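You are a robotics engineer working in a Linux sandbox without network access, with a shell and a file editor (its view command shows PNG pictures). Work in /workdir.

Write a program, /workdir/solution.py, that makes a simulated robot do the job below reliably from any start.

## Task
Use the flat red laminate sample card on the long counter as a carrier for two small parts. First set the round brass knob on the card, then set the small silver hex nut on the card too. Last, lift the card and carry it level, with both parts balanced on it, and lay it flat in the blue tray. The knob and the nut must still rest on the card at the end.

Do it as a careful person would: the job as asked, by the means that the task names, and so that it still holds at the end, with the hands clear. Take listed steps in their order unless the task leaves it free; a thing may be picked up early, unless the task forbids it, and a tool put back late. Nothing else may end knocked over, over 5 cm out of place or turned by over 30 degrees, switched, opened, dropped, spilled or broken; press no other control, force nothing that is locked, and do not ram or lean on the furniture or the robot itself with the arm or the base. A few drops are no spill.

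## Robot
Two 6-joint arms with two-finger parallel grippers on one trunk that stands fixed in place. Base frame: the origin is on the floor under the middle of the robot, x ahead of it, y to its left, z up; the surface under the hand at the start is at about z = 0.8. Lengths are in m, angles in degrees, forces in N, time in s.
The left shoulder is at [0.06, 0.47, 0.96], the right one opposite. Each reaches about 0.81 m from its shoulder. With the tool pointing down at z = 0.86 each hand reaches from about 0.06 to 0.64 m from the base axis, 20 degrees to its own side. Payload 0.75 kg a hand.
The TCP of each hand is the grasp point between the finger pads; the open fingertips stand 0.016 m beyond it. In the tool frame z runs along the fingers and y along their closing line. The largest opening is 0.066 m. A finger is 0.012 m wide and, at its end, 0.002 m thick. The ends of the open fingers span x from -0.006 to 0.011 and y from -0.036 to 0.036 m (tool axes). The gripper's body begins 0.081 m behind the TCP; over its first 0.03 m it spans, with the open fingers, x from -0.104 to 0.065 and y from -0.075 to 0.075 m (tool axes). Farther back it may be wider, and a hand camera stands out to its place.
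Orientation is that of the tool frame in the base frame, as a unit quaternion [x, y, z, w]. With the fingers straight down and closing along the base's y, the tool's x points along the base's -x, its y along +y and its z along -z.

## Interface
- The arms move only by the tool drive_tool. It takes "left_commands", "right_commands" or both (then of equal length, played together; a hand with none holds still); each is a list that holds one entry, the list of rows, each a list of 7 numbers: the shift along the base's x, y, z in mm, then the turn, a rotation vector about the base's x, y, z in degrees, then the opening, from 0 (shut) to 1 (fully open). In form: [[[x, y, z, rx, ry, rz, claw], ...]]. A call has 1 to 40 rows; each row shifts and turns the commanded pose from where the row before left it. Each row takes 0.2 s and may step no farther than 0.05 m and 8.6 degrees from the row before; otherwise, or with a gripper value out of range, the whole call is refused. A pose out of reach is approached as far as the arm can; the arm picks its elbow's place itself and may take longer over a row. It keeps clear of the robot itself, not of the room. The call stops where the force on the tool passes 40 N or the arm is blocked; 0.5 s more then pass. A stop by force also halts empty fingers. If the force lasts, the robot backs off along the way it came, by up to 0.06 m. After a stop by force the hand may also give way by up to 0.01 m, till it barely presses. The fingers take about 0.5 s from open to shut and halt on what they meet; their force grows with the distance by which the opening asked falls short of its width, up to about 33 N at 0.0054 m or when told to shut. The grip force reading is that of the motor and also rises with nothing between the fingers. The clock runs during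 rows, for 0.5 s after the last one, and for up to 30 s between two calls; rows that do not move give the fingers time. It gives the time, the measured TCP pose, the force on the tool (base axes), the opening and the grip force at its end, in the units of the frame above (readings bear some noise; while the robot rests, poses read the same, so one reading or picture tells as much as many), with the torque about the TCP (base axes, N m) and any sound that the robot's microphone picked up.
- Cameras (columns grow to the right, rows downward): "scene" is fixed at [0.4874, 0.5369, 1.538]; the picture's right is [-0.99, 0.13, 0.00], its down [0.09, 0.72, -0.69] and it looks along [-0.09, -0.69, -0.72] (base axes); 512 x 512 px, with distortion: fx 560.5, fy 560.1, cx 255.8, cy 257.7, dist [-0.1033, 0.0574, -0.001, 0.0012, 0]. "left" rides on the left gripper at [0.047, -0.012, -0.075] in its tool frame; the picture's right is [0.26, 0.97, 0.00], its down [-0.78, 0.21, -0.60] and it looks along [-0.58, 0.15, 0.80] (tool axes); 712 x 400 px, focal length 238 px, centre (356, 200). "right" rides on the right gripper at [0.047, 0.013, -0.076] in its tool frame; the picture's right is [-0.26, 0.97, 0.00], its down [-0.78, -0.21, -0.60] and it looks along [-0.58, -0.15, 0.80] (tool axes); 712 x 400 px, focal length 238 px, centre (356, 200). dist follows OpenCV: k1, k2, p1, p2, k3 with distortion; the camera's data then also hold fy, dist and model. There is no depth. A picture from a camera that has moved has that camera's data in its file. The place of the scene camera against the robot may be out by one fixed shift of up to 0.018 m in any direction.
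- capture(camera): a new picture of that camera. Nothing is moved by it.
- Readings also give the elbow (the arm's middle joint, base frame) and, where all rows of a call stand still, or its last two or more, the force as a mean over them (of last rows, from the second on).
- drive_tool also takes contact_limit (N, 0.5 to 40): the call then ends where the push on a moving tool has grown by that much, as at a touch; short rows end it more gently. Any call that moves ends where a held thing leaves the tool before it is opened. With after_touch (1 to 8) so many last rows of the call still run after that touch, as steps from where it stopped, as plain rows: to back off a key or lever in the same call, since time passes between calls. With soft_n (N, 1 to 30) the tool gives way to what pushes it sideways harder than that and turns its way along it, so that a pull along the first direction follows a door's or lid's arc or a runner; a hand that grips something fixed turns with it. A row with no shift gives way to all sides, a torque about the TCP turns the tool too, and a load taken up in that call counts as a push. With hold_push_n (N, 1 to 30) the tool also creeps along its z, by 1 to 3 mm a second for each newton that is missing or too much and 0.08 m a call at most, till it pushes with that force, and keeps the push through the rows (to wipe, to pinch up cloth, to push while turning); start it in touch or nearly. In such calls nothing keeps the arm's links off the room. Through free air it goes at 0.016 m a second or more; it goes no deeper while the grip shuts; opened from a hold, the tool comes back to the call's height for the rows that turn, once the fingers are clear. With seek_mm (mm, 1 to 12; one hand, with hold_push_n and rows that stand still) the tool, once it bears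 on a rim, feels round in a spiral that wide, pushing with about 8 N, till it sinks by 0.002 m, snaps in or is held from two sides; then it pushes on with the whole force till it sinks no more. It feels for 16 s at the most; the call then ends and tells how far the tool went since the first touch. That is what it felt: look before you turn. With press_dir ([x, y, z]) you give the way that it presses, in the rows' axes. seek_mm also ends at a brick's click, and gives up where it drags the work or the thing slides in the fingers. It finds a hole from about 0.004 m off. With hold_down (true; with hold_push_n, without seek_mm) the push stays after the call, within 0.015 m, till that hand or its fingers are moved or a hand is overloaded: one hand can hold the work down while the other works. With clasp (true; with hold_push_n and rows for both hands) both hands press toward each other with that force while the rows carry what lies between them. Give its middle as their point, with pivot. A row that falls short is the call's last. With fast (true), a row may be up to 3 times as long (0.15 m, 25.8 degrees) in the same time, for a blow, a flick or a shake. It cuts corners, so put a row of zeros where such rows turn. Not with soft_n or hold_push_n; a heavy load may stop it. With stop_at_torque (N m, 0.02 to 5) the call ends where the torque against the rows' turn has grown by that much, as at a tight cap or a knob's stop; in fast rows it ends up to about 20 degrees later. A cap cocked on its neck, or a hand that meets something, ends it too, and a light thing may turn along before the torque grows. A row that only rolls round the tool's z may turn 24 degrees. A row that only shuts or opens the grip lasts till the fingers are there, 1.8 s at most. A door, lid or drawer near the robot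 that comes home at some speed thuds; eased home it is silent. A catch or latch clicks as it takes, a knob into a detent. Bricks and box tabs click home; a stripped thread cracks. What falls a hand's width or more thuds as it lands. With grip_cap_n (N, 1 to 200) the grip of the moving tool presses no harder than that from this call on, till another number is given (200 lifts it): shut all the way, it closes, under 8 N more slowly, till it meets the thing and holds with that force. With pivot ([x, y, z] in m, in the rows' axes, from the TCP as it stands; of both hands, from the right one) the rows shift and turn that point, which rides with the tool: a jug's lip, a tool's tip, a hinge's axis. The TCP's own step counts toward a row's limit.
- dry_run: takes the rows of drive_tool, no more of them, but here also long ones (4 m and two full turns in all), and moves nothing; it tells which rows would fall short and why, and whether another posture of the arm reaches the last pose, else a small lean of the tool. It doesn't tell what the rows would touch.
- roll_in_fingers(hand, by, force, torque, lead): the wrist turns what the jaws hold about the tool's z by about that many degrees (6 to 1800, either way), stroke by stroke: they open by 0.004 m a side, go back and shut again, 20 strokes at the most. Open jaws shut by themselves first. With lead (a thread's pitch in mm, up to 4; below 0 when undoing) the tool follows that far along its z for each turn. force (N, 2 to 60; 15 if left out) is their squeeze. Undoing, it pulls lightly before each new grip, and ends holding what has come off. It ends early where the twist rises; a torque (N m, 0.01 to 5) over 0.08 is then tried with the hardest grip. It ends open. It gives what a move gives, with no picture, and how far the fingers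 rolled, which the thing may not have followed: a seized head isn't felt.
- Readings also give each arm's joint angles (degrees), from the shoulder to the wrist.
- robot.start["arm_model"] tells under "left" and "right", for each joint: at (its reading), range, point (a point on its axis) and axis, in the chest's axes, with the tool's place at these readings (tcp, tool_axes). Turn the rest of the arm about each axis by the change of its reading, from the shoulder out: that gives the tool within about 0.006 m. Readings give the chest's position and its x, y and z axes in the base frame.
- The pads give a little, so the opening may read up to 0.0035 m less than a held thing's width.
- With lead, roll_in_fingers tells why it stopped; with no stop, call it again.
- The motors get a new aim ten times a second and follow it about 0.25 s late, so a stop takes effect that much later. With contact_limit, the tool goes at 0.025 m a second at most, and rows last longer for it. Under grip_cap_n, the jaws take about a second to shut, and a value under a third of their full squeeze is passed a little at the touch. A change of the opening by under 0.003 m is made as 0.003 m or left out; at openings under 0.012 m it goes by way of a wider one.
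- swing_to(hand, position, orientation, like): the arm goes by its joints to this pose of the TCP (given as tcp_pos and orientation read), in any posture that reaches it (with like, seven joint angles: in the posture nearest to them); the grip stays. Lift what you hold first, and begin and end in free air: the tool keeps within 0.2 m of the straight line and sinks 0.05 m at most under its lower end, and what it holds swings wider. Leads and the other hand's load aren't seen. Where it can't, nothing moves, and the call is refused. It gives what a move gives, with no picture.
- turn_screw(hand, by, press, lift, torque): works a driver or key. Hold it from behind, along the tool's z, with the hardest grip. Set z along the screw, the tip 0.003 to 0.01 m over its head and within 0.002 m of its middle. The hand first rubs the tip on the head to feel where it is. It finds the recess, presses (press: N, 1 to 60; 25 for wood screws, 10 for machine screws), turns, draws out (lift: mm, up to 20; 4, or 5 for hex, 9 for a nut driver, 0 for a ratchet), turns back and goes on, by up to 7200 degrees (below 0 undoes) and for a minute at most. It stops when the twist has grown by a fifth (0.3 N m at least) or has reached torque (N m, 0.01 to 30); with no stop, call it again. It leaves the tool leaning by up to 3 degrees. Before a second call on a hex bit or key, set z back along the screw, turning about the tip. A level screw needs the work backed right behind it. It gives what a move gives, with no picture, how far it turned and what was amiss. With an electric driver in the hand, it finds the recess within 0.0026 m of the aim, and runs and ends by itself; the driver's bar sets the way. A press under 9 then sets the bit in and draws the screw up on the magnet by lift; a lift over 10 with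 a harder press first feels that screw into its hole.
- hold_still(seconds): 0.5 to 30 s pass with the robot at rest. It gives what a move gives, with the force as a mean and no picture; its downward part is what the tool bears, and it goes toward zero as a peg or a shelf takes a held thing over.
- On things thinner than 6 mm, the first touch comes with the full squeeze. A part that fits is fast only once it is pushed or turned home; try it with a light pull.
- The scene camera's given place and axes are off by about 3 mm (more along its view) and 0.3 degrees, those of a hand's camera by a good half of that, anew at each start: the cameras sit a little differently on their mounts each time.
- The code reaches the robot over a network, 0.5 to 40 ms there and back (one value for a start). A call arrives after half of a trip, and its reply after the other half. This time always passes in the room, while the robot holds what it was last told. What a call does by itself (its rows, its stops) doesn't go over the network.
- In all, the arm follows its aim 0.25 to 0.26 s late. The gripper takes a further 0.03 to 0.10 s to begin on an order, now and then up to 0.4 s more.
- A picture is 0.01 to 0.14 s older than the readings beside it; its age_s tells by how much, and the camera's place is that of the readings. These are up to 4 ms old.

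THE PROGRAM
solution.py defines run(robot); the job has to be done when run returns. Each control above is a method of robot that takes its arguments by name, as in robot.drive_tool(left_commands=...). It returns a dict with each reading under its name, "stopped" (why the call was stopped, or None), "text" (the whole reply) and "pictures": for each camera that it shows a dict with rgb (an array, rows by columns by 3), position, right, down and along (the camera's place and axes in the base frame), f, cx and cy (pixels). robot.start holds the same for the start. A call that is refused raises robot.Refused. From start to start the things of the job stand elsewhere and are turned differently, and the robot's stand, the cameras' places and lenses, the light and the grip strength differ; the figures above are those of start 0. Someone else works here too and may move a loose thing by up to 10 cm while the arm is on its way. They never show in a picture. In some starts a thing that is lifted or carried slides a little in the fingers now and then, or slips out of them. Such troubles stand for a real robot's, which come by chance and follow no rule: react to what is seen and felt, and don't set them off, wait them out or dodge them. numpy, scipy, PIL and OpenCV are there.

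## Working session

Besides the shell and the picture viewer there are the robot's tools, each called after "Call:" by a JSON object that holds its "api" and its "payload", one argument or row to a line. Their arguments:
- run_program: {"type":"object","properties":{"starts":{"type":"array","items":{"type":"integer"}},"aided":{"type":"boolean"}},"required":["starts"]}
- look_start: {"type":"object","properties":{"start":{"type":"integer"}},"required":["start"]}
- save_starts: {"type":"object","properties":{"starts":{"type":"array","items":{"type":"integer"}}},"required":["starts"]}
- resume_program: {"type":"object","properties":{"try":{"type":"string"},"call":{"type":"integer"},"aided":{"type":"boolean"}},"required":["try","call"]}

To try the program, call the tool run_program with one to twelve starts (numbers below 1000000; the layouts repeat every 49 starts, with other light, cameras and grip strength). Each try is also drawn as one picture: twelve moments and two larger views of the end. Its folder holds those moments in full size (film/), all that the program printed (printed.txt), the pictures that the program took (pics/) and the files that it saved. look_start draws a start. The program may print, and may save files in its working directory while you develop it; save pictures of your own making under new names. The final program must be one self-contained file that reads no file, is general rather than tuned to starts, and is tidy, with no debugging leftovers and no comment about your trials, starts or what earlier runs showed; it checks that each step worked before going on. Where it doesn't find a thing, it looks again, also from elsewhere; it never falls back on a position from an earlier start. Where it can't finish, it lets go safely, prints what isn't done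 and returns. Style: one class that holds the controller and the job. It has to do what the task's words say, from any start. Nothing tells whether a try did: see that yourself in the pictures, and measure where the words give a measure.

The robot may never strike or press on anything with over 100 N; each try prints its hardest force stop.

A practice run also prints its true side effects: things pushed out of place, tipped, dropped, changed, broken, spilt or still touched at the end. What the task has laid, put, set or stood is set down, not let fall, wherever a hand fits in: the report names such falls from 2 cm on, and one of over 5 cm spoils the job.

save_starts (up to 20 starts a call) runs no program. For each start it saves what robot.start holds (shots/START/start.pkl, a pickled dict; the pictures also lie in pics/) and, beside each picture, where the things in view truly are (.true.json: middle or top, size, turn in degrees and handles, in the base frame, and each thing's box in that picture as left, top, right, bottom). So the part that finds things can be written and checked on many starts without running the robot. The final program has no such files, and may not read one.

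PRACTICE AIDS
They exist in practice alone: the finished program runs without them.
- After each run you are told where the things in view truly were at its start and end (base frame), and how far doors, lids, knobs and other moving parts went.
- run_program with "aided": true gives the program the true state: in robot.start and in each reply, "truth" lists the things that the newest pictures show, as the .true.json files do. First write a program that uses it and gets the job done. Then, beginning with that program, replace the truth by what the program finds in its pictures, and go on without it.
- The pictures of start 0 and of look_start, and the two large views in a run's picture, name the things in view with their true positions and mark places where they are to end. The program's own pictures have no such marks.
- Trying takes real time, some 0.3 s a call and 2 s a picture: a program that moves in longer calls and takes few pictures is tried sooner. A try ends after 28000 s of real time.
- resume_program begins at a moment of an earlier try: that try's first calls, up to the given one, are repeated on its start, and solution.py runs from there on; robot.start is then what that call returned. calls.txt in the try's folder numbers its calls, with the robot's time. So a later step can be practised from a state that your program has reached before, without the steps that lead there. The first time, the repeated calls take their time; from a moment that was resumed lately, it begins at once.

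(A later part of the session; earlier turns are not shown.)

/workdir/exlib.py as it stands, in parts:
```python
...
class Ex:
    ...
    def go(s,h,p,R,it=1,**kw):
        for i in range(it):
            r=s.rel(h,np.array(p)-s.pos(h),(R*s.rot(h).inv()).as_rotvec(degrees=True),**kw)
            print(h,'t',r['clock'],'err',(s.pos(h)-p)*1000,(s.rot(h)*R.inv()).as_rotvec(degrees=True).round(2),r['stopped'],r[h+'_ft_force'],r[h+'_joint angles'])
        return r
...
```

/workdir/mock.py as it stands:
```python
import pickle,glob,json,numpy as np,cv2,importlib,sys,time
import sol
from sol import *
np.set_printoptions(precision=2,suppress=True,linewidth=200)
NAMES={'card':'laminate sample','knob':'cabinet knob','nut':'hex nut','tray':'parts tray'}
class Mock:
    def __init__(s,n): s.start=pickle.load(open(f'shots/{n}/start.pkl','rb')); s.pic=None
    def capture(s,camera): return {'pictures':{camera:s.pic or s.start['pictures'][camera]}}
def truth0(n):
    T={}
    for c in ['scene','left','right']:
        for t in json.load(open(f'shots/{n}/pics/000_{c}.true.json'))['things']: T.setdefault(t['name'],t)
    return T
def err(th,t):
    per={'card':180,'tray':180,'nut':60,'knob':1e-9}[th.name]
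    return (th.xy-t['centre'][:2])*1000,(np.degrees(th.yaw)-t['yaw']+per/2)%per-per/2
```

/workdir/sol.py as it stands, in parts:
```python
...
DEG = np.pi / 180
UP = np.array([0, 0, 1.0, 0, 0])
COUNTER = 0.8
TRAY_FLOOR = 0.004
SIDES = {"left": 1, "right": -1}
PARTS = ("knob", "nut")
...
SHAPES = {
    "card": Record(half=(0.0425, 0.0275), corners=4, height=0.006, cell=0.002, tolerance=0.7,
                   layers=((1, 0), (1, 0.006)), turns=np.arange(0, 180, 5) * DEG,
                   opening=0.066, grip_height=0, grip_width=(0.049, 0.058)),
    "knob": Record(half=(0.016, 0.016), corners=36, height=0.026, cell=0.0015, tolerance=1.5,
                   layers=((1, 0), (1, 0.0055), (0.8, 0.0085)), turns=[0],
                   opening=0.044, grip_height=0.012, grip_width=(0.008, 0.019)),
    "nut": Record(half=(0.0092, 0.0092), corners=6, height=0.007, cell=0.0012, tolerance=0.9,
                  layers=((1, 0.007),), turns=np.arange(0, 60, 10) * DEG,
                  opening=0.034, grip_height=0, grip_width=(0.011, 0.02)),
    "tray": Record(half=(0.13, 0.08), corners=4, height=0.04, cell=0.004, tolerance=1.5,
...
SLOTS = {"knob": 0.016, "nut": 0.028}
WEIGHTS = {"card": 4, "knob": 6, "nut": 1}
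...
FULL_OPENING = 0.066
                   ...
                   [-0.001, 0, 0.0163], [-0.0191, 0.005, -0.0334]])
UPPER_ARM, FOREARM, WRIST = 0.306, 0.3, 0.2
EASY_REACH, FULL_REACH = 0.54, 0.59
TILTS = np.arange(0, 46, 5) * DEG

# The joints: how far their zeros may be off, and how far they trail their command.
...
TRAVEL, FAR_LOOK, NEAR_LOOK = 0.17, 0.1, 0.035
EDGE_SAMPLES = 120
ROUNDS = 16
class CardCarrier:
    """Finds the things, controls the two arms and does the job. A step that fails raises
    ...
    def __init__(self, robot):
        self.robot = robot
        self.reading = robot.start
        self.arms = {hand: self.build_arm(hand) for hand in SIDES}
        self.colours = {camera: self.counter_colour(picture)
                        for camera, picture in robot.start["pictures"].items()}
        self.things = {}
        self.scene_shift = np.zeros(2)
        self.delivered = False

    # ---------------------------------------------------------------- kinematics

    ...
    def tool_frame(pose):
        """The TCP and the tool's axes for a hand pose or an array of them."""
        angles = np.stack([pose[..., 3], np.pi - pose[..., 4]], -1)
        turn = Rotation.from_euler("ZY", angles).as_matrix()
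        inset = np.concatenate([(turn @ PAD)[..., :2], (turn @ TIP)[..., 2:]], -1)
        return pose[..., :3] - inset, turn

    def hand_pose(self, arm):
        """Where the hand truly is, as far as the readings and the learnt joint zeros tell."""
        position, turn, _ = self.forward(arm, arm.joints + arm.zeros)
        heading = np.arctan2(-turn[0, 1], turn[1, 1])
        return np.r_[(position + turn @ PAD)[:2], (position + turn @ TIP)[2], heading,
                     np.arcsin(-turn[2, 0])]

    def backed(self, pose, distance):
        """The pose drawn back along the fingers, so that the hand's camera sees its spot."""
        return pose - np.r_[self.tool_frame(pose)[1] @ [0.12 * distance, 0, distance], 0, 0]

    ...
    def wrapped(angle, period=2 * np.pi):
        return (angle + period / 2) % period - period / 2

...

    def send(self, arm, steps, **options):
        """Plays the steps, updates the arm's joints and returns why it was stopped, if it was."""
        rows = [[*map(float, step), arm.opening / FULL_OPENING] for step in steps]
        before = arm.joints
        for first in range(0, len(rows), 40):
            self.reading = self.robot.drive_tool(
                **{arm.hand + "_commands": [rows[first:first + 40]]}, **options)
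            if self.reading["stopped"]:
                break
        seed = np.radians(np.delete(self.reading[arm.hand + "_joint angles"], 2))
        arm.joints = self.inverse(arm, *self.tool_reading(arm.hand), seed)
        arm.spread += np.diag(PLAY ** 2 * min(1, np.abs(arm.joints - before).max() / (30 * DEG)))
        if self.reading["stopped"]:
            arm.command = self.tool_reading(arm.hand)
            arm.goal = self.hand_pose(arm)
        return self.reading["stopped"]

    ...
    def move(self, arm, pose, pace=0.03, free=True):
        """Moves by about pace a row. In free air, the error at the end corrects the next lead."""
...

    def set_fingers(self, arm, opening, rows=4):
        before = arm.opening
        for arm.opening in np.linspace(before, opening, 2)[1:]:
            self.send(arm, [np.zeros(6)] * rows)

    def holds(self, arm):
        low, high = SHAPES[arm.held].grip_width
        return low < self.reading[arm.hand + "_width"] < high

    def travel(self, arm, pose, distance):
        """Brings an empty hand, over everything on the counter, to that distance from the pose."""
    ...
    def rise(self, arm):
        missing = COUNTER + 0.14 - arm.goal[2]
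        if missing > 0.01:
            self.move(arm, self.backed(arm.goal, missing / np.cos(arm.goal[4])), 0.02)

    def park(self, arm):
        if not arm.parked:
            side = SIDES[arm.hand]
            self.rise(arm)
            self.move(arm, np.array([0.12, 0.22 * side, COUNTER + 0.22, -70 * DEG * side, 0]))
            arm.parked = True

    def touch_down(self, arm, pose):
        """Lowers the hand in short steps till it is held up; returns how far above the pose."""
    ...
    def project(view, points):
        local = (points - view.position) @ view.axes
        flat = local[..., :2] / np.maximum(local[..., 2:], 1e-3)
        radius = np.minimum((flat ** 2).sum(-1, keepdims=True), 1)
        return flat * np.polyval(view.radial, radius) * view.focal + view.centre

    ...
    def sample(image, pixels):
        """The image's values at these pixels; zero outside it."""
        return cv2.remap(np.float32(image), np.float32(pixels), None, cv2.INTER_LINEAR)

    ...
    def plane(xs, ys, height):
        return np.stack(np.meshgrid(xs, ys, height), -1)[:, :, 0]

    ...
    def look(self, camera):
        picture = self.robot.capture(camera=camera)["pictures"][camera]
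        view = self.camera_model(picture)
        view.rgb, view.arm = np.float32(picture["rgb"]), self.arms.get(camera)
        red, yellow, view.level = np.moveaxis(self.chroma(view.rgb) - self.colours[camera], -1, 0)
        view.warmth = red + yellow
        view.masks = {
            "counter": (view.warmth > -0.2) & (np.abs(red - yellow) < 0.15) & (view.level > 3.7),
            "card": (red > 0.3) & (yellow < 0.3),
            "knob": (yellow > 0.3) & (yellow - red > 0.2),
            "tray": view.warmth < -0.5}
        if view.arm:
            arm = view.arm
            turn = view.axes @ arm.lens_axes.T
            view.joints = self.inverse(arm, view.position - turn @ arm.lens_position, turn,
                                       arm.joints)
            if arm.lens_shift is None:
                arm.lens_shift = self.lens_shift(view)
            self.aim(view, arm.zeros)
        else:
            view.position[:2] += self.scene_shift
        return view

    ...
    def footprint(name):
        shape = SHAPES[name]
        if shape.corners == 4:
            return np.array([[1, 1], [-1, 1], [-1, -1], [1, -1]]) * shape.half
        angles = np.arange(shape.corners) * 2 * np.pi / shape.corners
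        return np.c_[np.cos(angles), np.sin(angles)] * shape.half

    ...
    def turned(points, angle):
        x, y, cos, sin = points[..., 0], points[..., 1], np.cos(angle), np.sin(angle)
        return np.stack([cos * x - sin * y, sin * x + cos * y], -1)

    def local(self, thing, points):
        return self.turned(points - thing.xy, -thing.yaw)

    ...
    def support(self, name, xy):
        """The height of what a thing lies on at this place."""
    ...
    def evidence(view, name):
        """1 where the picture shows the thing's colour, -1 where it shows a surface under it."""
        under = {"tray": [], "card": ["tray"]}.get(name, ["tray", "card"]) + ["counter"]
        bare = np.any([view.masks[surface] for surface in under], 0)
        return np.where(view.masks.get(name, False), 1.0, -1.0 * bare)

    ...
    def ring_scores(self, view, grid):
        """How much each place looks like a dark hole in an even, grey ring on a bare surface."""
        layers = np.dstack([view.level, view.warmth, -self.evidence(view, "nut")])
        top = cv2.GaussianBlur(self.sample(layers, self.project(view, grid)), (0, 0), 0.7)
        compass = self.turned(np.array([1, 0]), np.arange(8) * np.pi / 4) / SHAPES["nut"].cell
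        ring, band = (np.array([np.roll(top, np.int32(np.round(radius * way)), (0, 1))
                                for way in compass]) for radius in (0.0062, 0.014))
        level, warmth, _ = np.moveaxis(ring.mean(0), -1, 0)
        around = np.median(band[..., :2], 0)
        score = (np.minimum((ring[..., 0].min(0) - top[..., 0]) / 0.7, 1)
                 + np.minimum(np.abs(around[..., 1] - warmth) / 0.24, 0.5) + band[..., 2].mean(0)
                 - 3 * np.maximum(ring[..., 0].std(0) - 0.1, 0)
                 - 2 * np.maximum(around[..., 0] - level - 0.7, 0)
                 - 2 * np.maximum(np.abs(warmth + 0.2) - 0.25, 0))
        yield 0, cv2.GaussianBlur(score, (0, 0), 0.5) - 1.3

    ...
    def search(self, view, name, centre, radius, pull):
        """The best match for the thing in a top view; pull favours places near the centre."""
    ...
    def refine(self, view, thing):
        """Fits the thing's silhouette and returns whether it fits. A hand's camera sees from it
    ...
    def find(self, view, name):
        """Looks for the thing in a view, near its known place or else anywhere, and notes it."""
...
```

View /workdir/m.png

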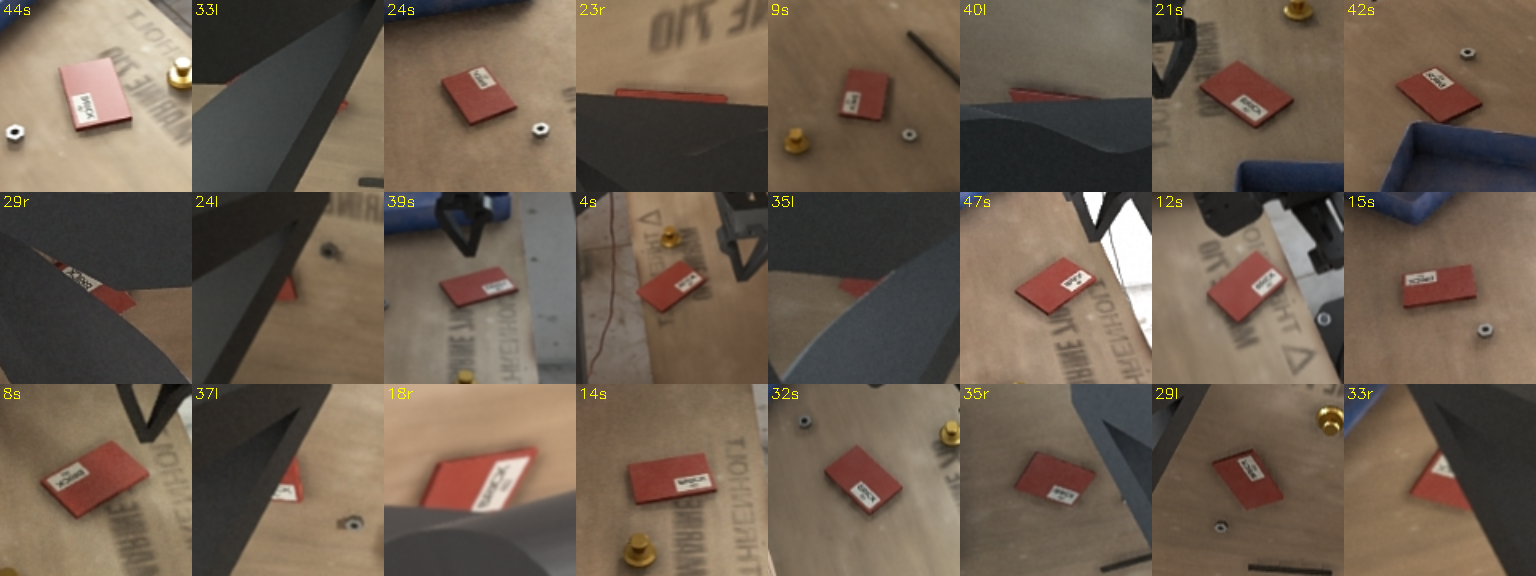

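```bash
cd /workdir; python3 - <<'E'
s=open('sol.py').read()
s=s.replace('''(np.abs(red - yellow) < 0.15) & (view.level > 3.7),
            "card": (red > 0.3) & (yellow < 0.3),''','''(np.abs(red - yellow) < 0.13) & (view.level > 3.7),
            "card": (red - yellow > 0.19) & (red > 0) & (view.level > 3),''')
s=s.replace('''layers = np.dstack([view.level, view.warmth, -self.evidence(view, "nut")])''','''layers = np.dstack([np.log(view.rgb[..., 1] + 4), view.warmth, -self.evidence(view, "nut")])''')
s=s.replace('for radius in (0.0062, 0.014))','for radius in (0.0059, 0.014))').replace('cell=0.0012,','cell=0.001,').replace("(0, 0), 0.7)\n        compass","(0, 0), 0.9)\n        compass")
s=s.replace('''heading = np.arctan2(-turn[0, 1], turn[1, 1])''','''heading = self.heading(arm, np.arctan2(-turn[0, 1], turn[1, 1]))''')
s=s.replace('''    def backed(self, pose, distance):''','''    def heading(self, arm, angle):
        """The same direction, counted so that the wrist never has to turn the long way round."""
        ahead = -SIDES[arm.hand] * np.pi / 4
        return ahead + self.wrapped(angle - ahead)

    def backed(self, pose, distance):''')
s=s.replace('''    def set_fingers(self, arm, opening, rows=4):
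        before = arm.opening
        for arm.opening in np.linspace(before, opening, 2)[1:]:
            self.send(arm, [np.zeros(6)] * rows)
''','''    def set_fingers(self, arm, *openings):
        """Leads the fingers through these openings, one a row, and gives them time to get there."""
        if openings != (arm.opening,):
            arm.opening = openings[-1]
            self.send(arm, np.zeros((len(openings) + 3, 6)), openings[:-1])
''')
s=s.replace('''    def send(self, arm, steps, **options):''','''    def send(self, arm, steps, openings=()):''')
s=s.replace('''        rows = [[*map(float, step), arm.opening / FULL_OPENING] for step in steps]
''','''        openings = np.r_[openings, [arm.opening] * (len(steps) - len(openings))]
        rows = np.c_[steps, np.clip(openings / FULL_OPENING, 0, 1)].tolist()
''').replace('''            self.reading = self.robot.drive_tool(
                **{arm.hand + "_commands": [rows[first:first + 40]]}, **options)''','''            self.reading = self.robot.drive_tool(**{arm.hand + "_commands": [rows[first:first + 40]]})''')
s=s.replace('opening=0.066, grip_height=0,','symmetry=np.pi, fit=1e3, opening=0.066, grip_height=0,').replace('opening=0.044, grip_height=0.012,','symmetry=np.pi, fit=0, opening=0.04, grip_height=0.012,').replace('opening=0.034, grip_height=0,','symmetry=np.pi / 3, fit=10, opening=0.034, grip_height=0,')
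s=s.replace('''UPPER_ARM, FOREARM''','''FINGER_BACK = np.array([[8.5, 2, 16], [-1, 2, 16], [10, 5, 8], [-4, 4, 8], [12, 9, 0], [-7, 6, 0],
                        [15, 16, -15], [-12, 10, -15], [18, 24, -33], [-19, 16, -33],
                        [22, 30, -55], [-25, 30, -55]]) / 1000
BODY = np.array([[x, y, -0.081] for x in (-0.104, -0.05, 0, 0.065) for y in (-0.075, 0, 0.075)])
UPPER_ARM, FOREARM''')
s=s.replace('''TILTS = np.arange(0, 46, 5) * DEG''','''TILTS = np.arange(0, 46, 5) * DEG
HEADINGS = np.arange(0, 360, 15) * DEG''')
s+='''
    # ---------------------------------------------------------------- looking around

    def survey(self):
        """Finds all things anew: with the scene camera, then with the hands for any it misses."""
        for arm in self.arms.values():
            self.park(arm)
        view = self.look("scene")
        self.things = {}
        for name in ("tray", "card") + PARTS:
            self.find(view, name)
        for hand, x, y in SWEEP:
            missing = [name for name in ("tray", "card") + PARTS if name not in self.things]
            if not missing:
                return
            arm = self.arms[hand]
            self.travel(arm, self.facing(arm, np.array([x, y])), TRAVEL)
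            view = self.look(hand)
            for name in missing:
                self.find(view, name)
        for name in missing:
            if name not in self.things:
                raise RuntimeError(f"the {name} is nowhere to be seen")

    def facing(self, arm, xy):
        """A comfortable pose from which to look at a place on the counter."""
        away = xy - arm.shoulder[:2]
        tilt = np.interp(np.linalg.norm(away), [0.45, 0.7], [0, 35 * DEG])
        return np.r_[xy, COUNTER, np.arctan2(away[1], away[0]), tilt]

    def align_scene(self):
        """Shifts the scene camera so that it sees the tray where the nearer hand sees it."""
        arm = self.nearest_arm(self.things["tray"].xy)
        pose = self.facing(arm, self.things["tray"].xy)
        pose[:2] -= self.turned(np.array([0.04, 0]), pose[3])
        self.travel(arm, pose, 0.22)
        near = self.find(self.look(arm.hand), "tray")
        self.park(arm)
        far = self.find(self.look("scene"), "tray")
        if near and far and np.linalg.norm(near.xy - far.xy) < 0.08:
            self.scene_shift += near.xy - far.xy
            for thing in self.things.values():
                thing.xy = thing.xy + self.scene_shift

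    def nearest_arm(self, xy):
        return min(self.arms.values(), key=lambda arm: np.linalg.norm(arm.shoulder[:2] - xy))

    def spot(self, arm, name):
        """Measures the thing with the hand's camera; returns the view and how far it had moved."""
        before, view = self.things[name].xy, self.look(arm.hand)
        if not self.find(view, name):
            raise RuntimeError(f"the {name} is not where it was")
        return view, np.linalg.norm(self.things[name].xy - before)

    def inspect(self, arm, heading, tilt):
        """Looks at the whole card: where it is, which end is plain and what rests on it."""
        for _ in range(3):
            card = self.things["card"]
            self.travel(arm, np.r_[card.xy, card.base, heading, tilt], FAR_LOOK)
            view, moved = self.spot(arm, "card")
            if moved < 0.02:
                break
        card = self.things["card"]
        top = self.plane(np.linspace(-0.04, 0.04, 20), np.linspace(-0.025, 0.025, 12), 0)
        top = np.dstack([card.xy + self.turned(top, card.yaw), top[..., 2] + card.base + 0.006])
        red = self.sample(view.masks["card"], self.project(view, top)).mean(0)
        self.plain_end = card.yaw + (np.pi if red[:10].sum() > red[10:].sum() else 0)
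        for name in PARTS:
            expected = self.inset(card, self.things[name].xy) > 0
            part = self.search(view, name, card.xy, 0.07, 0.1)
            if part.score > 0.6 and self.refine(view, part):
                self.things[name] = part
            elif expected:
                raise RuntimeError(f"the {name} is not to be seen on the card")

    # ---------------------------------------------------------------- planning

    def on_card(self, name):
        """Whether the part rests wholly on the card."""
        return self.inset(self.things["card"], self.things[name].xy) > SHAPES[name].half[0] - 0.002

    def in_tray(self):
        card = self.things["card"]
        corners = card.xy + self.turned(self.footprint("card"), card.yaw)
        return self.inset(self.things["tray"], corners).min() > 0

    def grip_point(self, thing):
        """Where the pads go. The card is taken under the centre of mass of all that it bears."""
        xy = thing.xy
        if thing.name == "card":
            load = [name for name in PARTS if self.on_card(name)]
            along = sum(WEIGHTS[name] * self.local(thing, self.things[name].xy)[0] for name in load)
            along /= sum(WEIGHTS[name] for name in load + ["card"])
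            xy = xy + self.turned(np.array([along, 0]), thing.yaw)
        return np.r_[xy, thing.base + SHAPES[thing.name].grip_height]

    def destinations(self, name):
        """Rows of x, y, z and cost: the places where the thing is to be set down."""
        card, tray = self.things["card"], self.things["tray"]
        if name == "card":
            return np.array([[*tray.xy + self.turned(np.array([along, 0]), tray.yaw),
                              COUNTER + TRAY_FLOOR, 10 * abs(along)] for along in (0, -0.03, 0.03)])
        axis = self.turned(np.array([1, 0]), card.yaw)
        other = PARTS[name == "knob"]
        if self.on_card(other):
            side = -np.sign(axis @ (self.things[other].xy - card.xy))
        else:
            side = np.sign(np.cos(card.yaw - self.plain_end)) * (-1 if name == "knob" else 1)
        height = card.base + SHAPES["card"].height + SHAPES[name].grip_height
        return np.array([[*card.xy + side * SLOTS[name] * axis, height, 0]])

    def clearance(self, points, name):
        """The least distance from these points of the hand to anything but the named thing."""
        gap = np.full(points.shape[:-1], np.inf)
        for thing in self.things.values():
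            if thing.name == name:
                continue
            inset = self.inset(thing, points[..., :2])
            beside = np.abs(inset - 0.003) - 0.003 if thing.name == "tray" else -inset
            above = points[..., 2] - thing.base - SHAPES[thing.name].height
            if thing.name != "tray":
                above = np.where(above > -0.002, above + 0.012, above)
            gap = np.minimum(gap, np.maximum(beside, above))
        return gap.min(-1)

    def options(self, arm, name, places, headings, tilts, opening):
        """All hand poses at these places, tilt by tilt, and how awkward each of them is."""
        poses = np.array([[[*place[:3], self.heading(arm, heading), tilt]
                           for place in places for heading in headings] for tilt in tilts])
        position, turn = self.tool_frame(poses.reshape(-1, 5))
        wrist = position - WRIST * turn[..., 2] - arm.shoulder
        reach, bearing = np.linalg.norm(wrist, axis=1), np.arctan2(wrist[:, 1], wrist[:, 0])
        slope = np.arcsin(wrist[:, 2] / reach) - np.arccos(np.minimum(
            (reach ** 2 + FOREARM ** 2 - UPPER_ARM ** 2) / (2 * reach * FOREARM), 1))
        forearm = np.c_[np.cos(slope) * np.cos(bearing), np.cos(slope) * np.sin(bearing), np.sin(slope)]
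        bend = np.arccos((forearm * turn[..., 2]).sum(1))
        twist = np.abs(poses[..., 3].ravel() - bearing)
        finger = FINGER_BACK + [0, opening / 2, 0]
        hand = np.vstack([finger, finger * [1, -1, 1], BODY])
        gap = self.clearance(position[:, None] + hand @ turn.transpose(0, 2, 1), name)
        cost = ((np.maximum(reach - EASY_REACH, 0) / 0.04) ** 2
                + 0.4 * (poses[..., 4].ravel() / (30 * DEG)) ** 2 + 0.3 * (twist / (90 * DEG)) ** 2
                + (np.maximum(35 * DEG - bend, 0) / (12 * DEG)) ** 2
                + 3 * np.maximum(1 - gap / 0.012, 0) ** 2)
        cost[(reach > FULL_REACH) | (twist > 115 * DEG)] = np.inf
        return poses, cost.reshape(len(tilts), -1) + np.repeat([place[3] for place in places], len(headings))

    def plan(self, name, places, yaw=None, arms=None, tilts=TILTS):
        """The easiest way for one hand to take the thing and set it down with the same tilt."""
        thing, shape = self.things[name], SHAPES[name]
        best = Record(cost=np.inf)
        for arm in arms or self.arms.values():
            takes, take_cost = self.options(arm, name, [np.r_[self.grip_point(thing), 0]],
                                            thing.yaw + HEADINGS, tilts, shape.opening)
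            take_cost += shape.fit * self.wrapped(HEADINGS, shape.symmetry) ** 2
            if not arm.parked:
                take_cost += 0.5 * np.abs(takes[..., 3:] - arm.goal[3:]).sum(-1)
            puts, put_cost = self.options(arm, name, places, HEADINGS if yaw is None
                                          else [yaw, yaw + np.pi], tilts, shape.grip_width[1] + 0.008)
            cost = (take_cost[:, :, None] + put_cost[:, None]
                    + 0.1 * (takes[:, :, None, 3] - puts[:, None, :, 3]) ** 2)
            tilt, take, put = np.unravel_index(cost.argmin(), cost.shape)
            if cost.min() < min(best.cost, 50):
                best = Record(cost=cost.min(), name=name, arm=arm, take=takes[tilt, take],
                              put=puts[tilt, put])
        return best

    def remaining_cost(self, names):
        return sum(self.plan(name, self.destinations(name)).cost for name in names)

    def better_place(self, names):
        """A free place and yaw for the card from which the rest of the job is easier, if any."""
        card, now = self.things["card"], self.remaining_cost(names)
        if card.base > COUNTER and names != ["card"]:
            now = np.inf
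        best, least = None, now - 2.5
        if least < 2.5:
            return None
        others = [thing for thing in self.things.values() if thing is not card]
        for xy in self.plane(np.arange(0.36, 0.5, 0.03), np.arange(-0.12, 0.13, 0.03), 0)[..., :2].reshape(-1, 2):
            if max(self.inset(thing, xy) for thing in others) > -0.075:
                continue
            for yaw in HEADINGS[:12:2]:
                place = np.r_[xy, COUNTER, 0]
                cost = self.plan("card", [place], yaw).cost
                if cost < least:
                    self.things["card"] = Record(name="card", xy=xy, yaw=yaw, base=COUNTER)
                    cost += self.remaining_cost(names)
                    self.things["card"] = card
                if cost < least:
                    best, least = Record(place=place, yaw=yaw), cost
        return best

    # ---------------------------------------------------------------- handling

    def take(self, plan, replan):
        """Homes in on the thing, shuts the fingers on it and checks that they hold it."""
        arm, name, shape = plan.arm, plan.name, SHAPES[plan.name]
        distance = NEAR_LOOK if name == "card" else FAR_LOOK
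        for _ in range(8):
            if distance:
                self.travel(arm, plan.take, distance)
                self.set_fingers(arm, shape.opening)
            elif shape.grip_height:
                self.move(arm, plan.take + 0.008 * UP, 0.008)
                self.move(arm, plan.take, 0.004)
            else:
                self.touch_down(arm, plan.take)
            moved = self.spot(arm, name)[1]
            if not distance:
                miss = self.grip_point(self.things[name])[:2] - self.hand_pose(arm)[:2]
                if np.all(np.abs(self.turned(miss, -plan.take[3])) < [0.0035, 0.005]):
                    break
                self.move(arm, arm.goal + 0.02 * UP, 0.006)
            plan = replan()
            if plan.cost == np.inf:
                raise RuntimeError(f"the {name} is out of the {arm.hand} arm's reach")
            turn = np.abs(plan.take[3:] - arm.goal[3:]).max()
            near = distance <= NEAR_LOOK and turn < 8 * DEG and moved < 0.008
            distance = FAR_LOOK if moved > 0.03 else 0 if near else NEAR_LOOK
        else:
            raise RuntimeError(f"the fingers do not get around the {name}")
        self.set_fingers(arm, *np.arange(shape.opening, shape.grip_width[0], -0.004), 0)
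        arm.held = name
        if not self.holds(arm):
            raise RuntimeError(f"the fingers missed the {name}")
        return plan

    def carry(self, arm, pose):
        """Carries the held thing to above the pose, just high enough to clear all on its way."""
        shape = SHAPES[arm.held]
        way = np.linspace(arm.goal[:2], pose[:2], 40)
        height = max(pose[2] - shape.grip_height, COUNTER + 0.01)
        for thing in self.things.values():
            inset = self.inset(thing, way)
            near = np.abs(inset).min() if thing.name == "tray" else -inset.max()
            riding = arm.held == "card" and thing.name in PARTS and self.on_card(thing.name)
            if thing.name != arm.held and not riding and near < np.hypot(*shape.half) + 0.025:
                height = max(height, thing.base + SHAPES[thing.name].height)
        height += shape.grip_height + 0.013
        if abs(height - arm.goal[2]) > 0.003:
            self.move(arm, np.r_[arm.goal[:2], height, arm.goal[3:]], 0.005)
        target = np.r_[pose[:2], height, pose[3:]]
        legs = int(np.linalg.norm((target - arm.goal) * [1, 1, 1, 0.08, 0]) / 0.07) + 1
        for stop in np.linspace(arm.goal, target, legs + 1)[1:]:
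            self.move(arm, stop, 0.012)

    def release(self, arm):
        """Opens the fingers a little and draws them up and away."""
        width = self.reading[arm.hand + "_width"]
        arm.held = None
        self.set_fingers(arm, *np.minimum(width + np.arange(-0.002, 0.014, 0.002), FULL_OPENING))
        self.move(arm, arm.goal + 0.03 * UP, 0.005)
        self.rise(arm)

    def transfer(self, name, stage=None):
        """Takes the thing and sets it down where it belongs, or the card at a staging place."""
        def replan(**limits):
            if stage:
                return self.plan(name, [stage.place], stage.yaw, **limits)
            return self.plan(name, self.destinations(name), **limits)

        plan = replan()
        if plan.cost == np.inf:
            raise RuntimeError(f"no arm can move the {name}")
        arm = plan.arm
        self.inspect(arm, *(plan.take if name == "card" else plan.put)[3:])
        if self.to_do()[0] != name and not stage:
            return
        plan = replan()
        if plan.cost == np.inf or plan.arm is not arm:
            return
        plan = self.take(plan, lambda: replan(arms=[arm]))
        thing, pose = self.things[name], plan.put
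        riders = [part for part in PARTS if name == "card" and self.on_card(part)]
        for _ in range(4):
            self.carry(arm, pose)
            if stage:
                break
            target = "tray" if name == "card" else "card"
            before = self.things[target].xy
            if name == "card" or not self.find(self.look(arm.hand), target):
                self.find(self.look("scene"), target)
            poses, costs = self.options(arm, name, self.destinations(name), pose[3] + HEADINGS,
                                        [pose[4]], SHAPES[name].grip_width[1] + 0.008)
            costs = costs[0] + np.abs(poses[0] - pose) @ [20, 20, 0, 1, 0]
            if costs.min() == np.inf:
                raise RuntimeError(f"the {target} is out of the {arm.hand} arm's reach")
            pose = poses[0, costs.argmin()]
            if np.linalg.norm((pose - arm.goal)[[0, 1, 3]] * [1, 1, 0.1]) < 0.008:
                break
        self.touch_down(arm, pose)
        self.release(arm)
        for moved in [thing] + [self.things[part] for part in riders]:
            turn = pose[3] - plan.take[3]
            moved.xy = pose[:2] + self.turned(moved.xy - plan.take[:2], turn)
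            moved.yaw, moved.base = moved.yaw + turn, moved.base + pose[2] - plan.take[2]
        self.delivered = name == "card" and not stage

    # ---------------------------------------------------------------- the job

    def to_do(self):
        """The things that still have to be moved, in their order."""
        return [name for name in PARTS if not self.on_card(name)] + ["card"]

    def advance(self):
        """Does the next step; returns True once the whole job is seen to be done."""
        if self.delivered:
            arm = self.nearest_arm(self.things["card"].xy)
            self.inspect(arm, *arm.goal[3:])
            if self.to_do() == ["card"] and self.in_tray():
                return True
            self.delivered = False
        names = self.to_do()
        stage = self.better_place(names)
        self.transfer("card" if stage else names[0], stage)
        return False

    def let_go(self):
        """Sets down whatever a hand still holds and takes the hands up."""
        for arm in self.arms.values():
            if arm.held:
                if self.holds(arm):
                    height = self.support(arm.held, arm.goal[:2]) + SHAPES[arm.held].grip_height
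                    self.touch_down(arm, np.r_[arm.goal[:2], height, arm.goal[3:]])
                self.release(arm)

    def work(self):
        done, lost = False, True
        for _ in range(ROUNDS):
            try:
                if lost:
                    self.let_go()
                    self.survey()
                    if not self.scene_shift.any():
                        self.align_scene()
                done, lost = self.advance(), False
            except RuntimeError as trouble:
                print(f"Looking again: {trouble}.")
                lost = True
            if done:
                break
        self.let_go()
        for arm in self.arms.values():
            self.park(arm)
        print("Done." if done else "Not done.")


def run(robot):
    CardCarrier(robot).work()
'''
s=s.replace('EDGE_SAMPLES = 120','''SWEEP = [("left", 0.42, 0.05), ("left", 0.58, 0.12), ("left", 0.42, 0.22), ("right", 0.56, -0.08),
         ("right", 0.38, -0.1), ("right", 0.45, -0.3)]
EDGE_SAMPLES = 120''')
s=s.replace("        self.delivered = False\n\n    # ---","        self.plain_end = 0\n        self.delivered = False\n\n    # ---",1)
open('sol.py','w').write(s)
E
python3 t1.py zzz 2>&1 | grep -v '^runs' | cut -c1-230
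cat > t7.py <<'E'
from mock import *
def setup(n):
    m=Mock(n); J=CardCarrier(m); T=truth0(n)
    if 'hex nut' not in T: T['hex nut']=dict(centre=[.5,-.05,0],yaw=0)
    for k,nm in NAMES.items(): J.things[k]=Record(name=k,xy=np.array(T[nm]['centre'][:2]),yaw=np.radians(T[nm]['yaw']+(30 if k=='nut' else 0)),base=.8)
    for a in J.arms.values(): a.parked=True
    return J
def show(p): return 'none' if p.cost==np.inf else f'{p.arm.hand[0]} {p.cost:.1f} t{np.degrees(p.take[4]):.0f} h{np.degrees(p.take[3]):.0f}>{np.degrees(p.put[3]):.0f}'
if __name__=='__main__':
  for n in range(49):
    J=setup(n); t0=time.time()
    o=' | '.join(show(J.plan(k,J.destinations(k))) for k in('knob','nut','card'))
    st=J.better_place(J.to_do())
    if st:
        o+=f'  STAGE {st.place[:2]} {np.degrees(st.yaw):.0f} '+show(J.plan('card',[st.place],st.yaw))
        J.things['card']=Record(name='card',xy=st.place[:2],yaw=st.yaw,base=.8)
        o+=' :: '+' | '.join(show(J.plan(k,J.destinations(k))) for k in('knob','nut','card'))
    print(n,o,'%.1fs'%(time.time()-t0))
E
python3 t7.py
```

```text
   scene parked  | tray [ 4. -4.] -0.0 s1.93 c0.99 x0.0 0.2s | card [5. 0.] 0.1 s1.75 c0.77 x0.0 0.4s | knob [ 5. -2.] -0.0 s1.66 c0.00 x0.0 0.1s | nut [6. 0.] 20.0 s1.20 c0.00 x0.0 0.7s
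   scene parked  | tray [-5.  1.] 0.3 s1.92 c0.99 x0.0 0.2s card NONE | knob [-1. -4.] 0.0 s1.20 c0.00 x0.0 0.1s | nut [-4.  0.] 16.0 s1.20 c0.00 x0.0 0.7s
   scene parked  | tray [  0. -14.] 0.6 s1.88 c0.99 x0.0 0.2s | card [-2. -7.] -0.2 s1.81 c0.86 x0.0 0.4s | knob [-2. -9.] -0.0 s1.70 c0.00 x0.0 0.1s | nut [ 1. -7.] 25.0 s1.20 c0.00 x0.0 0.6s
   scene parked  | tray [0. 3.] 0.7 s1.90 c0.81 x0.0 0.2s | card [-4.  3.] -0.4 s1.63 c0.82 x0.0 0.4s | knob [-5.  8.] 0.0 s1.40 c0.00 x0.0 0.1s | nut [-2.  6.] 12.0 s1.20 c0.00 x0.0 0.6s
   scene parked  | tray [ -3. -11.] 0.4 s1.86 c0.90 x0.0 0.1s | card [-4. -8.] 0.2 s1.78 c0.78 x0.0 0.4s | knob [-2. -9.] 0.0 s1.67 c0.00 x0.0 0.1s | nut [-1. -9.] -21.0 s1.20 c0.00 x0.0 0.7s
   scene parked  | tray [-0.  2.] -0.5 s1.87 c0.64 x0.0 0.2s | card [-3.  4.] -0.6 s1.78 c0.78 x0.0 0.4s | knob [-3.  5.] 0.0 s1.33 c0.00 x0.0 0.1s | nut [-2.  4.] 11.0 s1.08 c0.00 x0.0 0.4s
   scene parked  | tray [-5. -3.] -0.0 s1.79 c0.86 x0.0 0.2s | card [-5. -2.] -0.7 s1.27 c0.56 x0.0 0.4s | knob [-5. -4.] 0.0 s1.52 c0.00 x0.0 0.1s | nut [-5. -2.] -23.0 s1.15 c0.00 x0.0 0.6s
   left cabinet knob claw  knob NONE z [-0.  -0.3 -0.2  0.4  0.1  0. ]
   left cabinet knob low  knob NONE z [-0.  -0.3 -0.2  0.4  0.1  0. ]
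   scene parked  | tray [  9. -20.] -0.2 s1.62 c0.72 x0.0 0.2s | card [  8. -13.] 0.5 s1.79 c0.82 x0.0 0.4s | knob [  5. -17.] 0.0 s1.58 c0.00 x0.0 0.1s | nut [  9. -17.] -11.0 s1.19 c0.00 x0.0 0.6s
   scene parked  | tray [ 17. -38.] 0.1 s1.79 c0.96 x0.0 0.2s | card [ 15. -23.] -0.9 s1.75 c0.81 x0.0 0.4s | knob [ 18. -22.] -0.0 s1.29 c0.00 x0.0 0.1s | nut [ 20. -25.] 4.0 s1.08 c0.00 x0.0 0.4s
   scene parked  | tray [-0.  1.] -0.4 s1.86 c0.93 x0.0 0.1s | card [-1.  5.] -0.2 s1.78 c0.76 x0.0 0.3s | knob [-1.  7.] 0.0 s1.60 c0.00 x0.0 0.1s | nut [0. 6.] 13.0 s0.96 c0.00 x0.0 0.6s
   left hex nut claw  nut NONE z [-0.   0.3  0.2  0.6  0.1 -0. ]
   left hex nut low  nut NONE z [-0.   0.3  0.2  0.6  0.1 -0. ]
   scene parked  | tray [  1. -26.] -0.1 s1.86 c1.00 x0.0 0.1s | card [  0. -18.] -1.1 s1.75 c0.91 x0.0 0.4s | knob [  0. -21.] -0.0 s1.48 c0.00 x0.0 0.1s | nut [  1. -18.] 20.0 s1.17 c0.00 x0.0 0.6s
   scene parked  | tray [-1.  2.] -0.4 s1.94 c0.97 x0.0 0.1s | card [-1.  3.] -0.0 s1.74 c0.77 x0.0 0.4s | knob [-1.  1.] -0.0 s1.55 c0.00 x0.0 0.1s | nut [-1.  2.] -14.0 s1.20 c0.00 x0.0 0.4s
   scene parked  | tray [ 6. 10.] 0.3 s1.79 c0.74 x0.0 0.2s | card [ 5. 16.] -1.1 s1.71 c0.66 x0.0 0.4s | knob [ 5. 24.] 0.0 s1.44 c0.00 x0.0 0.1s | nut [ 7. 19.] -6.0 s1.19 c0.00 x0.0 0.6s
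   scene parked  | tray [ 1. -7.] 0.3 s1.62 c0.72 x0.0 0.2s | card [ 1. -4.] -0.2 s1.56 c0.62 x0.0 0.4s | knob [-1. -7.] -0.0 s1.12 c0.00 x0.0 0.1s | nut [ 2. -5.] 26.0 s1.20 c0.00 x0.0 0.5s
   scene parked  | tray [  4. -14.] -0.2 s1.91 c0.99 x0.0 0.1s | card [ 4. -9.] -1.2 s1.77 c0.91 x0.0 0.4s | knob [  4. -13.] -0.0 s1.44 c0.00 x0.0 0.1s | nut [  6. -11.] 21.0 s1.20 c0.00 x0.0 0.5s
   scene parked  | tray [5. 1.] 0.1 s1.90 c0.82 x0.0 0.2s | card [5. 4.] 0.7 s1.72 c0.84 x0.0 0.4s | knob [5. 7.] -0.0 s1.52 c0.00 x0.0 0.1s | nut [6. 4.] 14.0 s1.20 c0.00 x0.0 0.7s
0 l 0.4 t20 h-70>-60 | l 2.3 t45 h-60>-90 | r 0.3 t15 h12>15 0.1s
1 l 0.8 t25 h-88>-60 | l 1.4 t35 h-50>-45 | r 2.1 t35 h-6>-30 0.1s
2 l 1.2 t35 h-81>-45 | r 5.2 t45 h-4>45 | r 2.2 t40 h36>75  STAGE [0.36 0.  ] 0 r 2.2 t40 h36>0 :: l 0.1 t10 h-51>-60 | r 1.4 t30 h41>30 | r 0.3 t10 h0>15 1.5s
3 r 0.4 t20 h65>60 | r 0.8 t25 h70>75 | r 0.0 t0 h28>15 0.1s
4 l 0.0 t5 h-62>-60 | l 0.6 t25 h-42>-30 | r 0.0 t0 h35>30 0.1s
5 l 0.4 t20 h-74>-60 | r 1.0 t30 h28>15 | r 0.4 t15 h97>45 0.1s
6 l 0.4 t20 h-53>-60 | r 1.0 t25 h9>15 | r 0.2 t0 h-23>0 0.1s
7 l 0.2 t15 h-51>-60 | r 0.1 t10 h70>60 | r 0.1 t5 h54>30 0.1s
8 l 0.1 t10 h-54>-60 | r 0.9 t25 h53>45 | r 0.1 t5 h26>30 0.1s
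9 l 1.1 t30 h-35>-45 | r 3.3 t45 h76>45 | r 2.8 t35 h55>90  STAGE [ 0.36 -0.09] 0 r 2.3 t40 h55>0 :: r 0.2 t15 h55>60 | r 1.3 t35 h16>0 | r 0.1 t0 h0>15 1.7s
10 r 0.1 t10 h54>60 | l 1.3 t35 h-46>-30 | r 0.0 t0 h28>30 0.1s
11 r 0.3 t15 h57>45 | r 2.2 t40 h36>0 | r 0.1 t0 h70>45 0.1s
12 l 1.0 t30 h-34>-15 | r 2.6 t40 h51>90 | r 0.3 t15 h24>30 0.1s
13 l 0.4 t20 h-54>-60 | r 0.9 t30 h19>30 | r 0.2 t5 h74>30 0.1s
14 l 0.1 t10 h-57>-60 | l 2.4 t45 h-68>-90 | r 0.1 t5 h11>15 0.1s
15 l 0.7 t25 h-5>-45 | l 1.2 t30 h-3>-45 | r 3.8 t40 h-7>75  STAGE [0.36 0.  ] 0 l 1.5 t30 h-7>0 :: l 0.0 t5 h-50>-60 | l 0.1 t10 h-63>-60 | r 0.2 t10 h0>15 3.7s
16 l 0.4 t20 h-50>-60 | r 0.6 t20 h18>30 | r 0.1 t0 h88>60 0.1s
17 l 1.5 t35 h-79>-60 | l 2.8 t45 h-12>-15 | r 0.1 t5 h79>45 0.1s
18 l 0.1 t10 h-50>-45 | l 1.6 t35 h-32>-15 | none  STAGE [0.36 0.  ] 0 l 0.6 t15 h0>0 :: l 0.0 t5 h-50>-60 | r 0.6 t25 h28>45 | r 0.2 t10 h0>15 4.3s
19 l 1.0 t30 h-84>-75 | r 0.3 t15 h53>75 | r 0.3 t0 h-26>0 0.1s
20 l 0.0 t5 h-45>-45 | r 0.4 t20 h44>60 | r 0.2 t10 h67>45 0.1s
21 l 0.0 t0 h-45>-45 | r 1.1 t30 h38>30 | r 1.6 t20 h127>75 0.1s
22 l 0.2 t15 h-54>-60 | l 1.7 t35 h-55>-90 | r 0.1 t0 h86>45 0.1s
23 l 0.0 t5 h-37>-45 | l 2.1 t40 h-25>0 | r 3.2 t45 h71>120  STAGE [0.36 0.03] 90 l 0.2 t0 h-109>-90 :: l 0.0 t5 h-37>-45 | l 2.1 t40 h-25>-15 | r 0.3 t15 h90>60 4.8s
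24 r 1.1 t30 h57>75 | r 0.2 t15 h60>45 | r 0.5 t10 h102>45 0.1s
25 l 0.2 t15 h-34>-45 | l 1.0 t30 h-34>-15 | l 3.7 t45 h-99>-45 0.1s
26 l 0.1 t10 h-56>-60 | r 2.1 t40 h19>15 | r 0.2 t10 h3>30 0.1s
27 l 0.2 t15 h-39>-45 | r 1.9 t40 h26>15 | r 0.3 t5 h-19>15 0.1s
28 r 0.2 t15 h67>60 | l 0.3 t15 h-43>-60 | r 0.1 t0 h83>45 0.1s
29 l 0.4 t20 h-62>-45 | l 2.3 t40 h-19>0 | none 0.5s
30 r 0.7 t25 h56>75 | l 1.1 t30 h-45>-60 | r 0.1 t5 h-1>15 0.1s
31 r 0.2 t15 h52>45 | r 0.8 t25 h47>75 | r 0.4 t0 h-53>-15 0.1s
32 r 0.4 t20 h55>45 | r 0.2 t15 h28>45 | r 1.4 t20 h113>45 0.1s
33 r 3.8 t45 h61>-15 | r 1.4 t35 h3>30 | r 1.0 t30 h56>75  STAGE [0.36 0.  ] 30 r 1.0 t30 h56>30 :: l 0.1 t5 h-44>-60 | r 0.6 t25 h63>60 | r 0.1 t5 h30>30 2.7s
34 l 0.3 t15 h-56>-60 | r 0.3 t15 h63>60 | r 0.2 t0 h-22>0 0.1s
35 r 0.4 t20 h58>45 | r 3.2 t45 h44>75 | r 0.7 t25 h55>60 0.1s
36 l 0.1 t10 h-51>-60 | r 0.6 t25 h58>60 | r 0.2 t10 h74>45 0.1s
37 r 1.3 t35 h52>45 | l 3.4 t40 h-19>-45 | r 3.5 t45 h97>75  STAGE [0.36 0.  ] 60 l 3.1 t45 h-83>-120 :: l 0.1 t10 h-53>-60 | l 1.0 t30 h-34>-15 | r 0.1 t5 h60>45 3.0s
38 l 0.8 t25 h-34>-45 | r 2.1 t35 h40>45 | r 1.8 t35 h75>90 0.1s
39 l 0.5 t20 h-88>-75 | r 0.1 t10 h52>60 | r 0.0 t0 h25>30 0.1s
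40 l 2.0 t40 h-82>-60 | l 3.5 t40 h-27>-45 | r 0.8 t20 h7>-15  STAGE [0.36 0.  ] 30 r 0.7 t25 h7>30 :: l 0.1 t5 h-52>-60 | l 2.1 t40 h-27>-15 | r 0.1 t5 h30>30 7.4s
41 l 1.4 t35 h-80>-45 | l 2.6 t40 h6>-45 | none  STAGE [0.36 0.  ] 60 l 2.4 t45 h-70>-120 :: l 0.1 t10 h-50>-60 | l 0.6 t25 h-54>-75 | r 0.1 t5 h60>45 5.1s
42 r 0.7 t25 h57>60 | r 0.3 t15 h36>30 | r 0.2 t0 h91>45 0.1s
43 l 0.0 t5 h-41>-45 | l 2.5 t40 h-43>-75 | l 2.3 t35 h-105>-45 0.1s
44 r 0.2 t15 h51>45 | l 1.1 t30 h-56>-75 | r 0.5 t20 h71>75 0.1s
45 l 0.4 t20 h-55>-60 | r 0.4 t20 h30>45 | r 0.1 t0 h76>45 0.1s
46 l 0.4 t20 h-69>-60 | l 1.0 t30 h-56>-60 | r 0.4 t0 h126>60 0.1s
47 l 0.1 t10 h-44>-60 | l 2.5 t40 h-33>-15 | r 0.0 t0 h34>30 0.1s
48 l 3.3 t45 h-79>-45 | r 0.7 t25 h67>45 | r 1.8 t30 h-21>-30  STAGE [0.36 0.  ] 30 r 1.9 t30 h-21>30 :: l 0.1 t5 h-49>-60 | r 0.2 t15 h67>60 | r 0.1 t5 h30>15 2.7s
```

```bash
cd /workdir; cat > dev.py <<'E'


# ======== development wrapper (never part of the final program) ========
import pickle, traceback
np.set_printoptions(precision=1, suppress=True, linewidth=220)
_N = {'card': 'laminate sample', 'knob': 'cabinet knob', 'nut': 'hex nut', 'tray': 'parts tray'}
class _Rec:
    def __init__(s, r): s.r = r; s.start = r.start; s.log = []; s.n = 0; s.T = {}; s.up(r.start)
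    def up(s, r):
        for t in r.get('truth') or []: s.T[t['name']] = t
    def drive_tool(s, **k):
        r = s.r.drive_tool(**k); s.n += 1; s.up(r); s.log.append(('drive', s.n, k, r))
        if r['stopped']: print('   STOP', s.n, r['stopped'], '||', r['text'][:300].replace('\n', ' '))
        return r
    def capture(s, **k):
        r = s.r.capture(**k); s.n += 1; s.up(r); s.log.append(('cap', s.n, k, dict(r, T=dict(s.T)))); return r
class Dev(CardCarrier):
    def tr(s, names=('card', 'knob', 'nut')):
        return ' '.join(f"{k}{np.array(t['centre'])*1000}y{t['yaw']:.0f}t{t['tilt']}" for k in names for t in [s.robot.T.get(_N[k])] if t)
    def move(s, arm, pose, pace=0.03, free=True):
        try: super().move(arm, pose, pace, free)
        finally:
            e = s.hand_pose(arm) - pose; r = s.reading
            s.robot.log.append(('move', s.robot.n, arm.hand, dict(pose=pose, err=e, free=free, held=arm.held, zeros=arm.zeros.copy(), way=arm.way.copy(), trail=arm.trail.copy())))
            print(f"  {s.robot.n} t{r['clock']:.0f} {arm.hand[0]} {'go' if free else 'tc'} {pose[:3]*1000}{np.degrees(pose[3:])} e{e[:3]*1000}{np.degrees(e[3:])} F{np.array(r[arm.hand+'_ft_force'])} w{r[arm.hand+'_width']*1000:.1f}", s.tr([arm.held]) if arm.held else '')
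    def refine(s, view, th):
        ok = super().refine(view, th); t = s.robot.T.get(_N[th.name])
        print(f"  {s.robot.n} see {view.arm.hand[0] if view.arm else 's'} {th.name} ok={ok} {th.xy*1000} y{np.degrees(th.yaw):.0f} b{th.base:.3f} s{th.score:.2f} c{th.cover:.2f} x{th.surprise:.1f}", f"err{(th.xy-t['centre'][:2])*1000}" if t else '', f"z{np.degrees(view.arm.zeros)}" if view.arm else '')
        return ok
    def transfer(s, name, stage=None):
        print('TRANSFER', name, stage, s.tr()); super().transfer(name, stage); print('  after', s.tr())
    def touch_down(s, arm, pose):
        h = super().touch_down(arm, pose); print(f'  TOUCH {h*1000:.1f}', s.tr()); return h
    def take(s, plan, replan):
        print(f'TAKE {plan.name} {plan.arm.hand} cost {plan.cost:.1f}')
        try: return super().take(plan, replan)
        finally: print(f"  GRIP w{s.reading[plan.arm.hand+'_width']*1000:.1f} f{s.reading[plan.arm.hand+'_finger_force']}", s.tr())
def run(robot):
    r = _Rec(robot)
    try: Dev(r).work()
    except Exception: traceback.print_exc(); print(traceback.format_exc())
    pickle.dump((r.start, r.log), open('log.pkl', 'wb'))
    print('calls', r.n)
E
cat sol.py dev.py > solution.py; python3 -c "import solution"
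```

```text
(no output)
```

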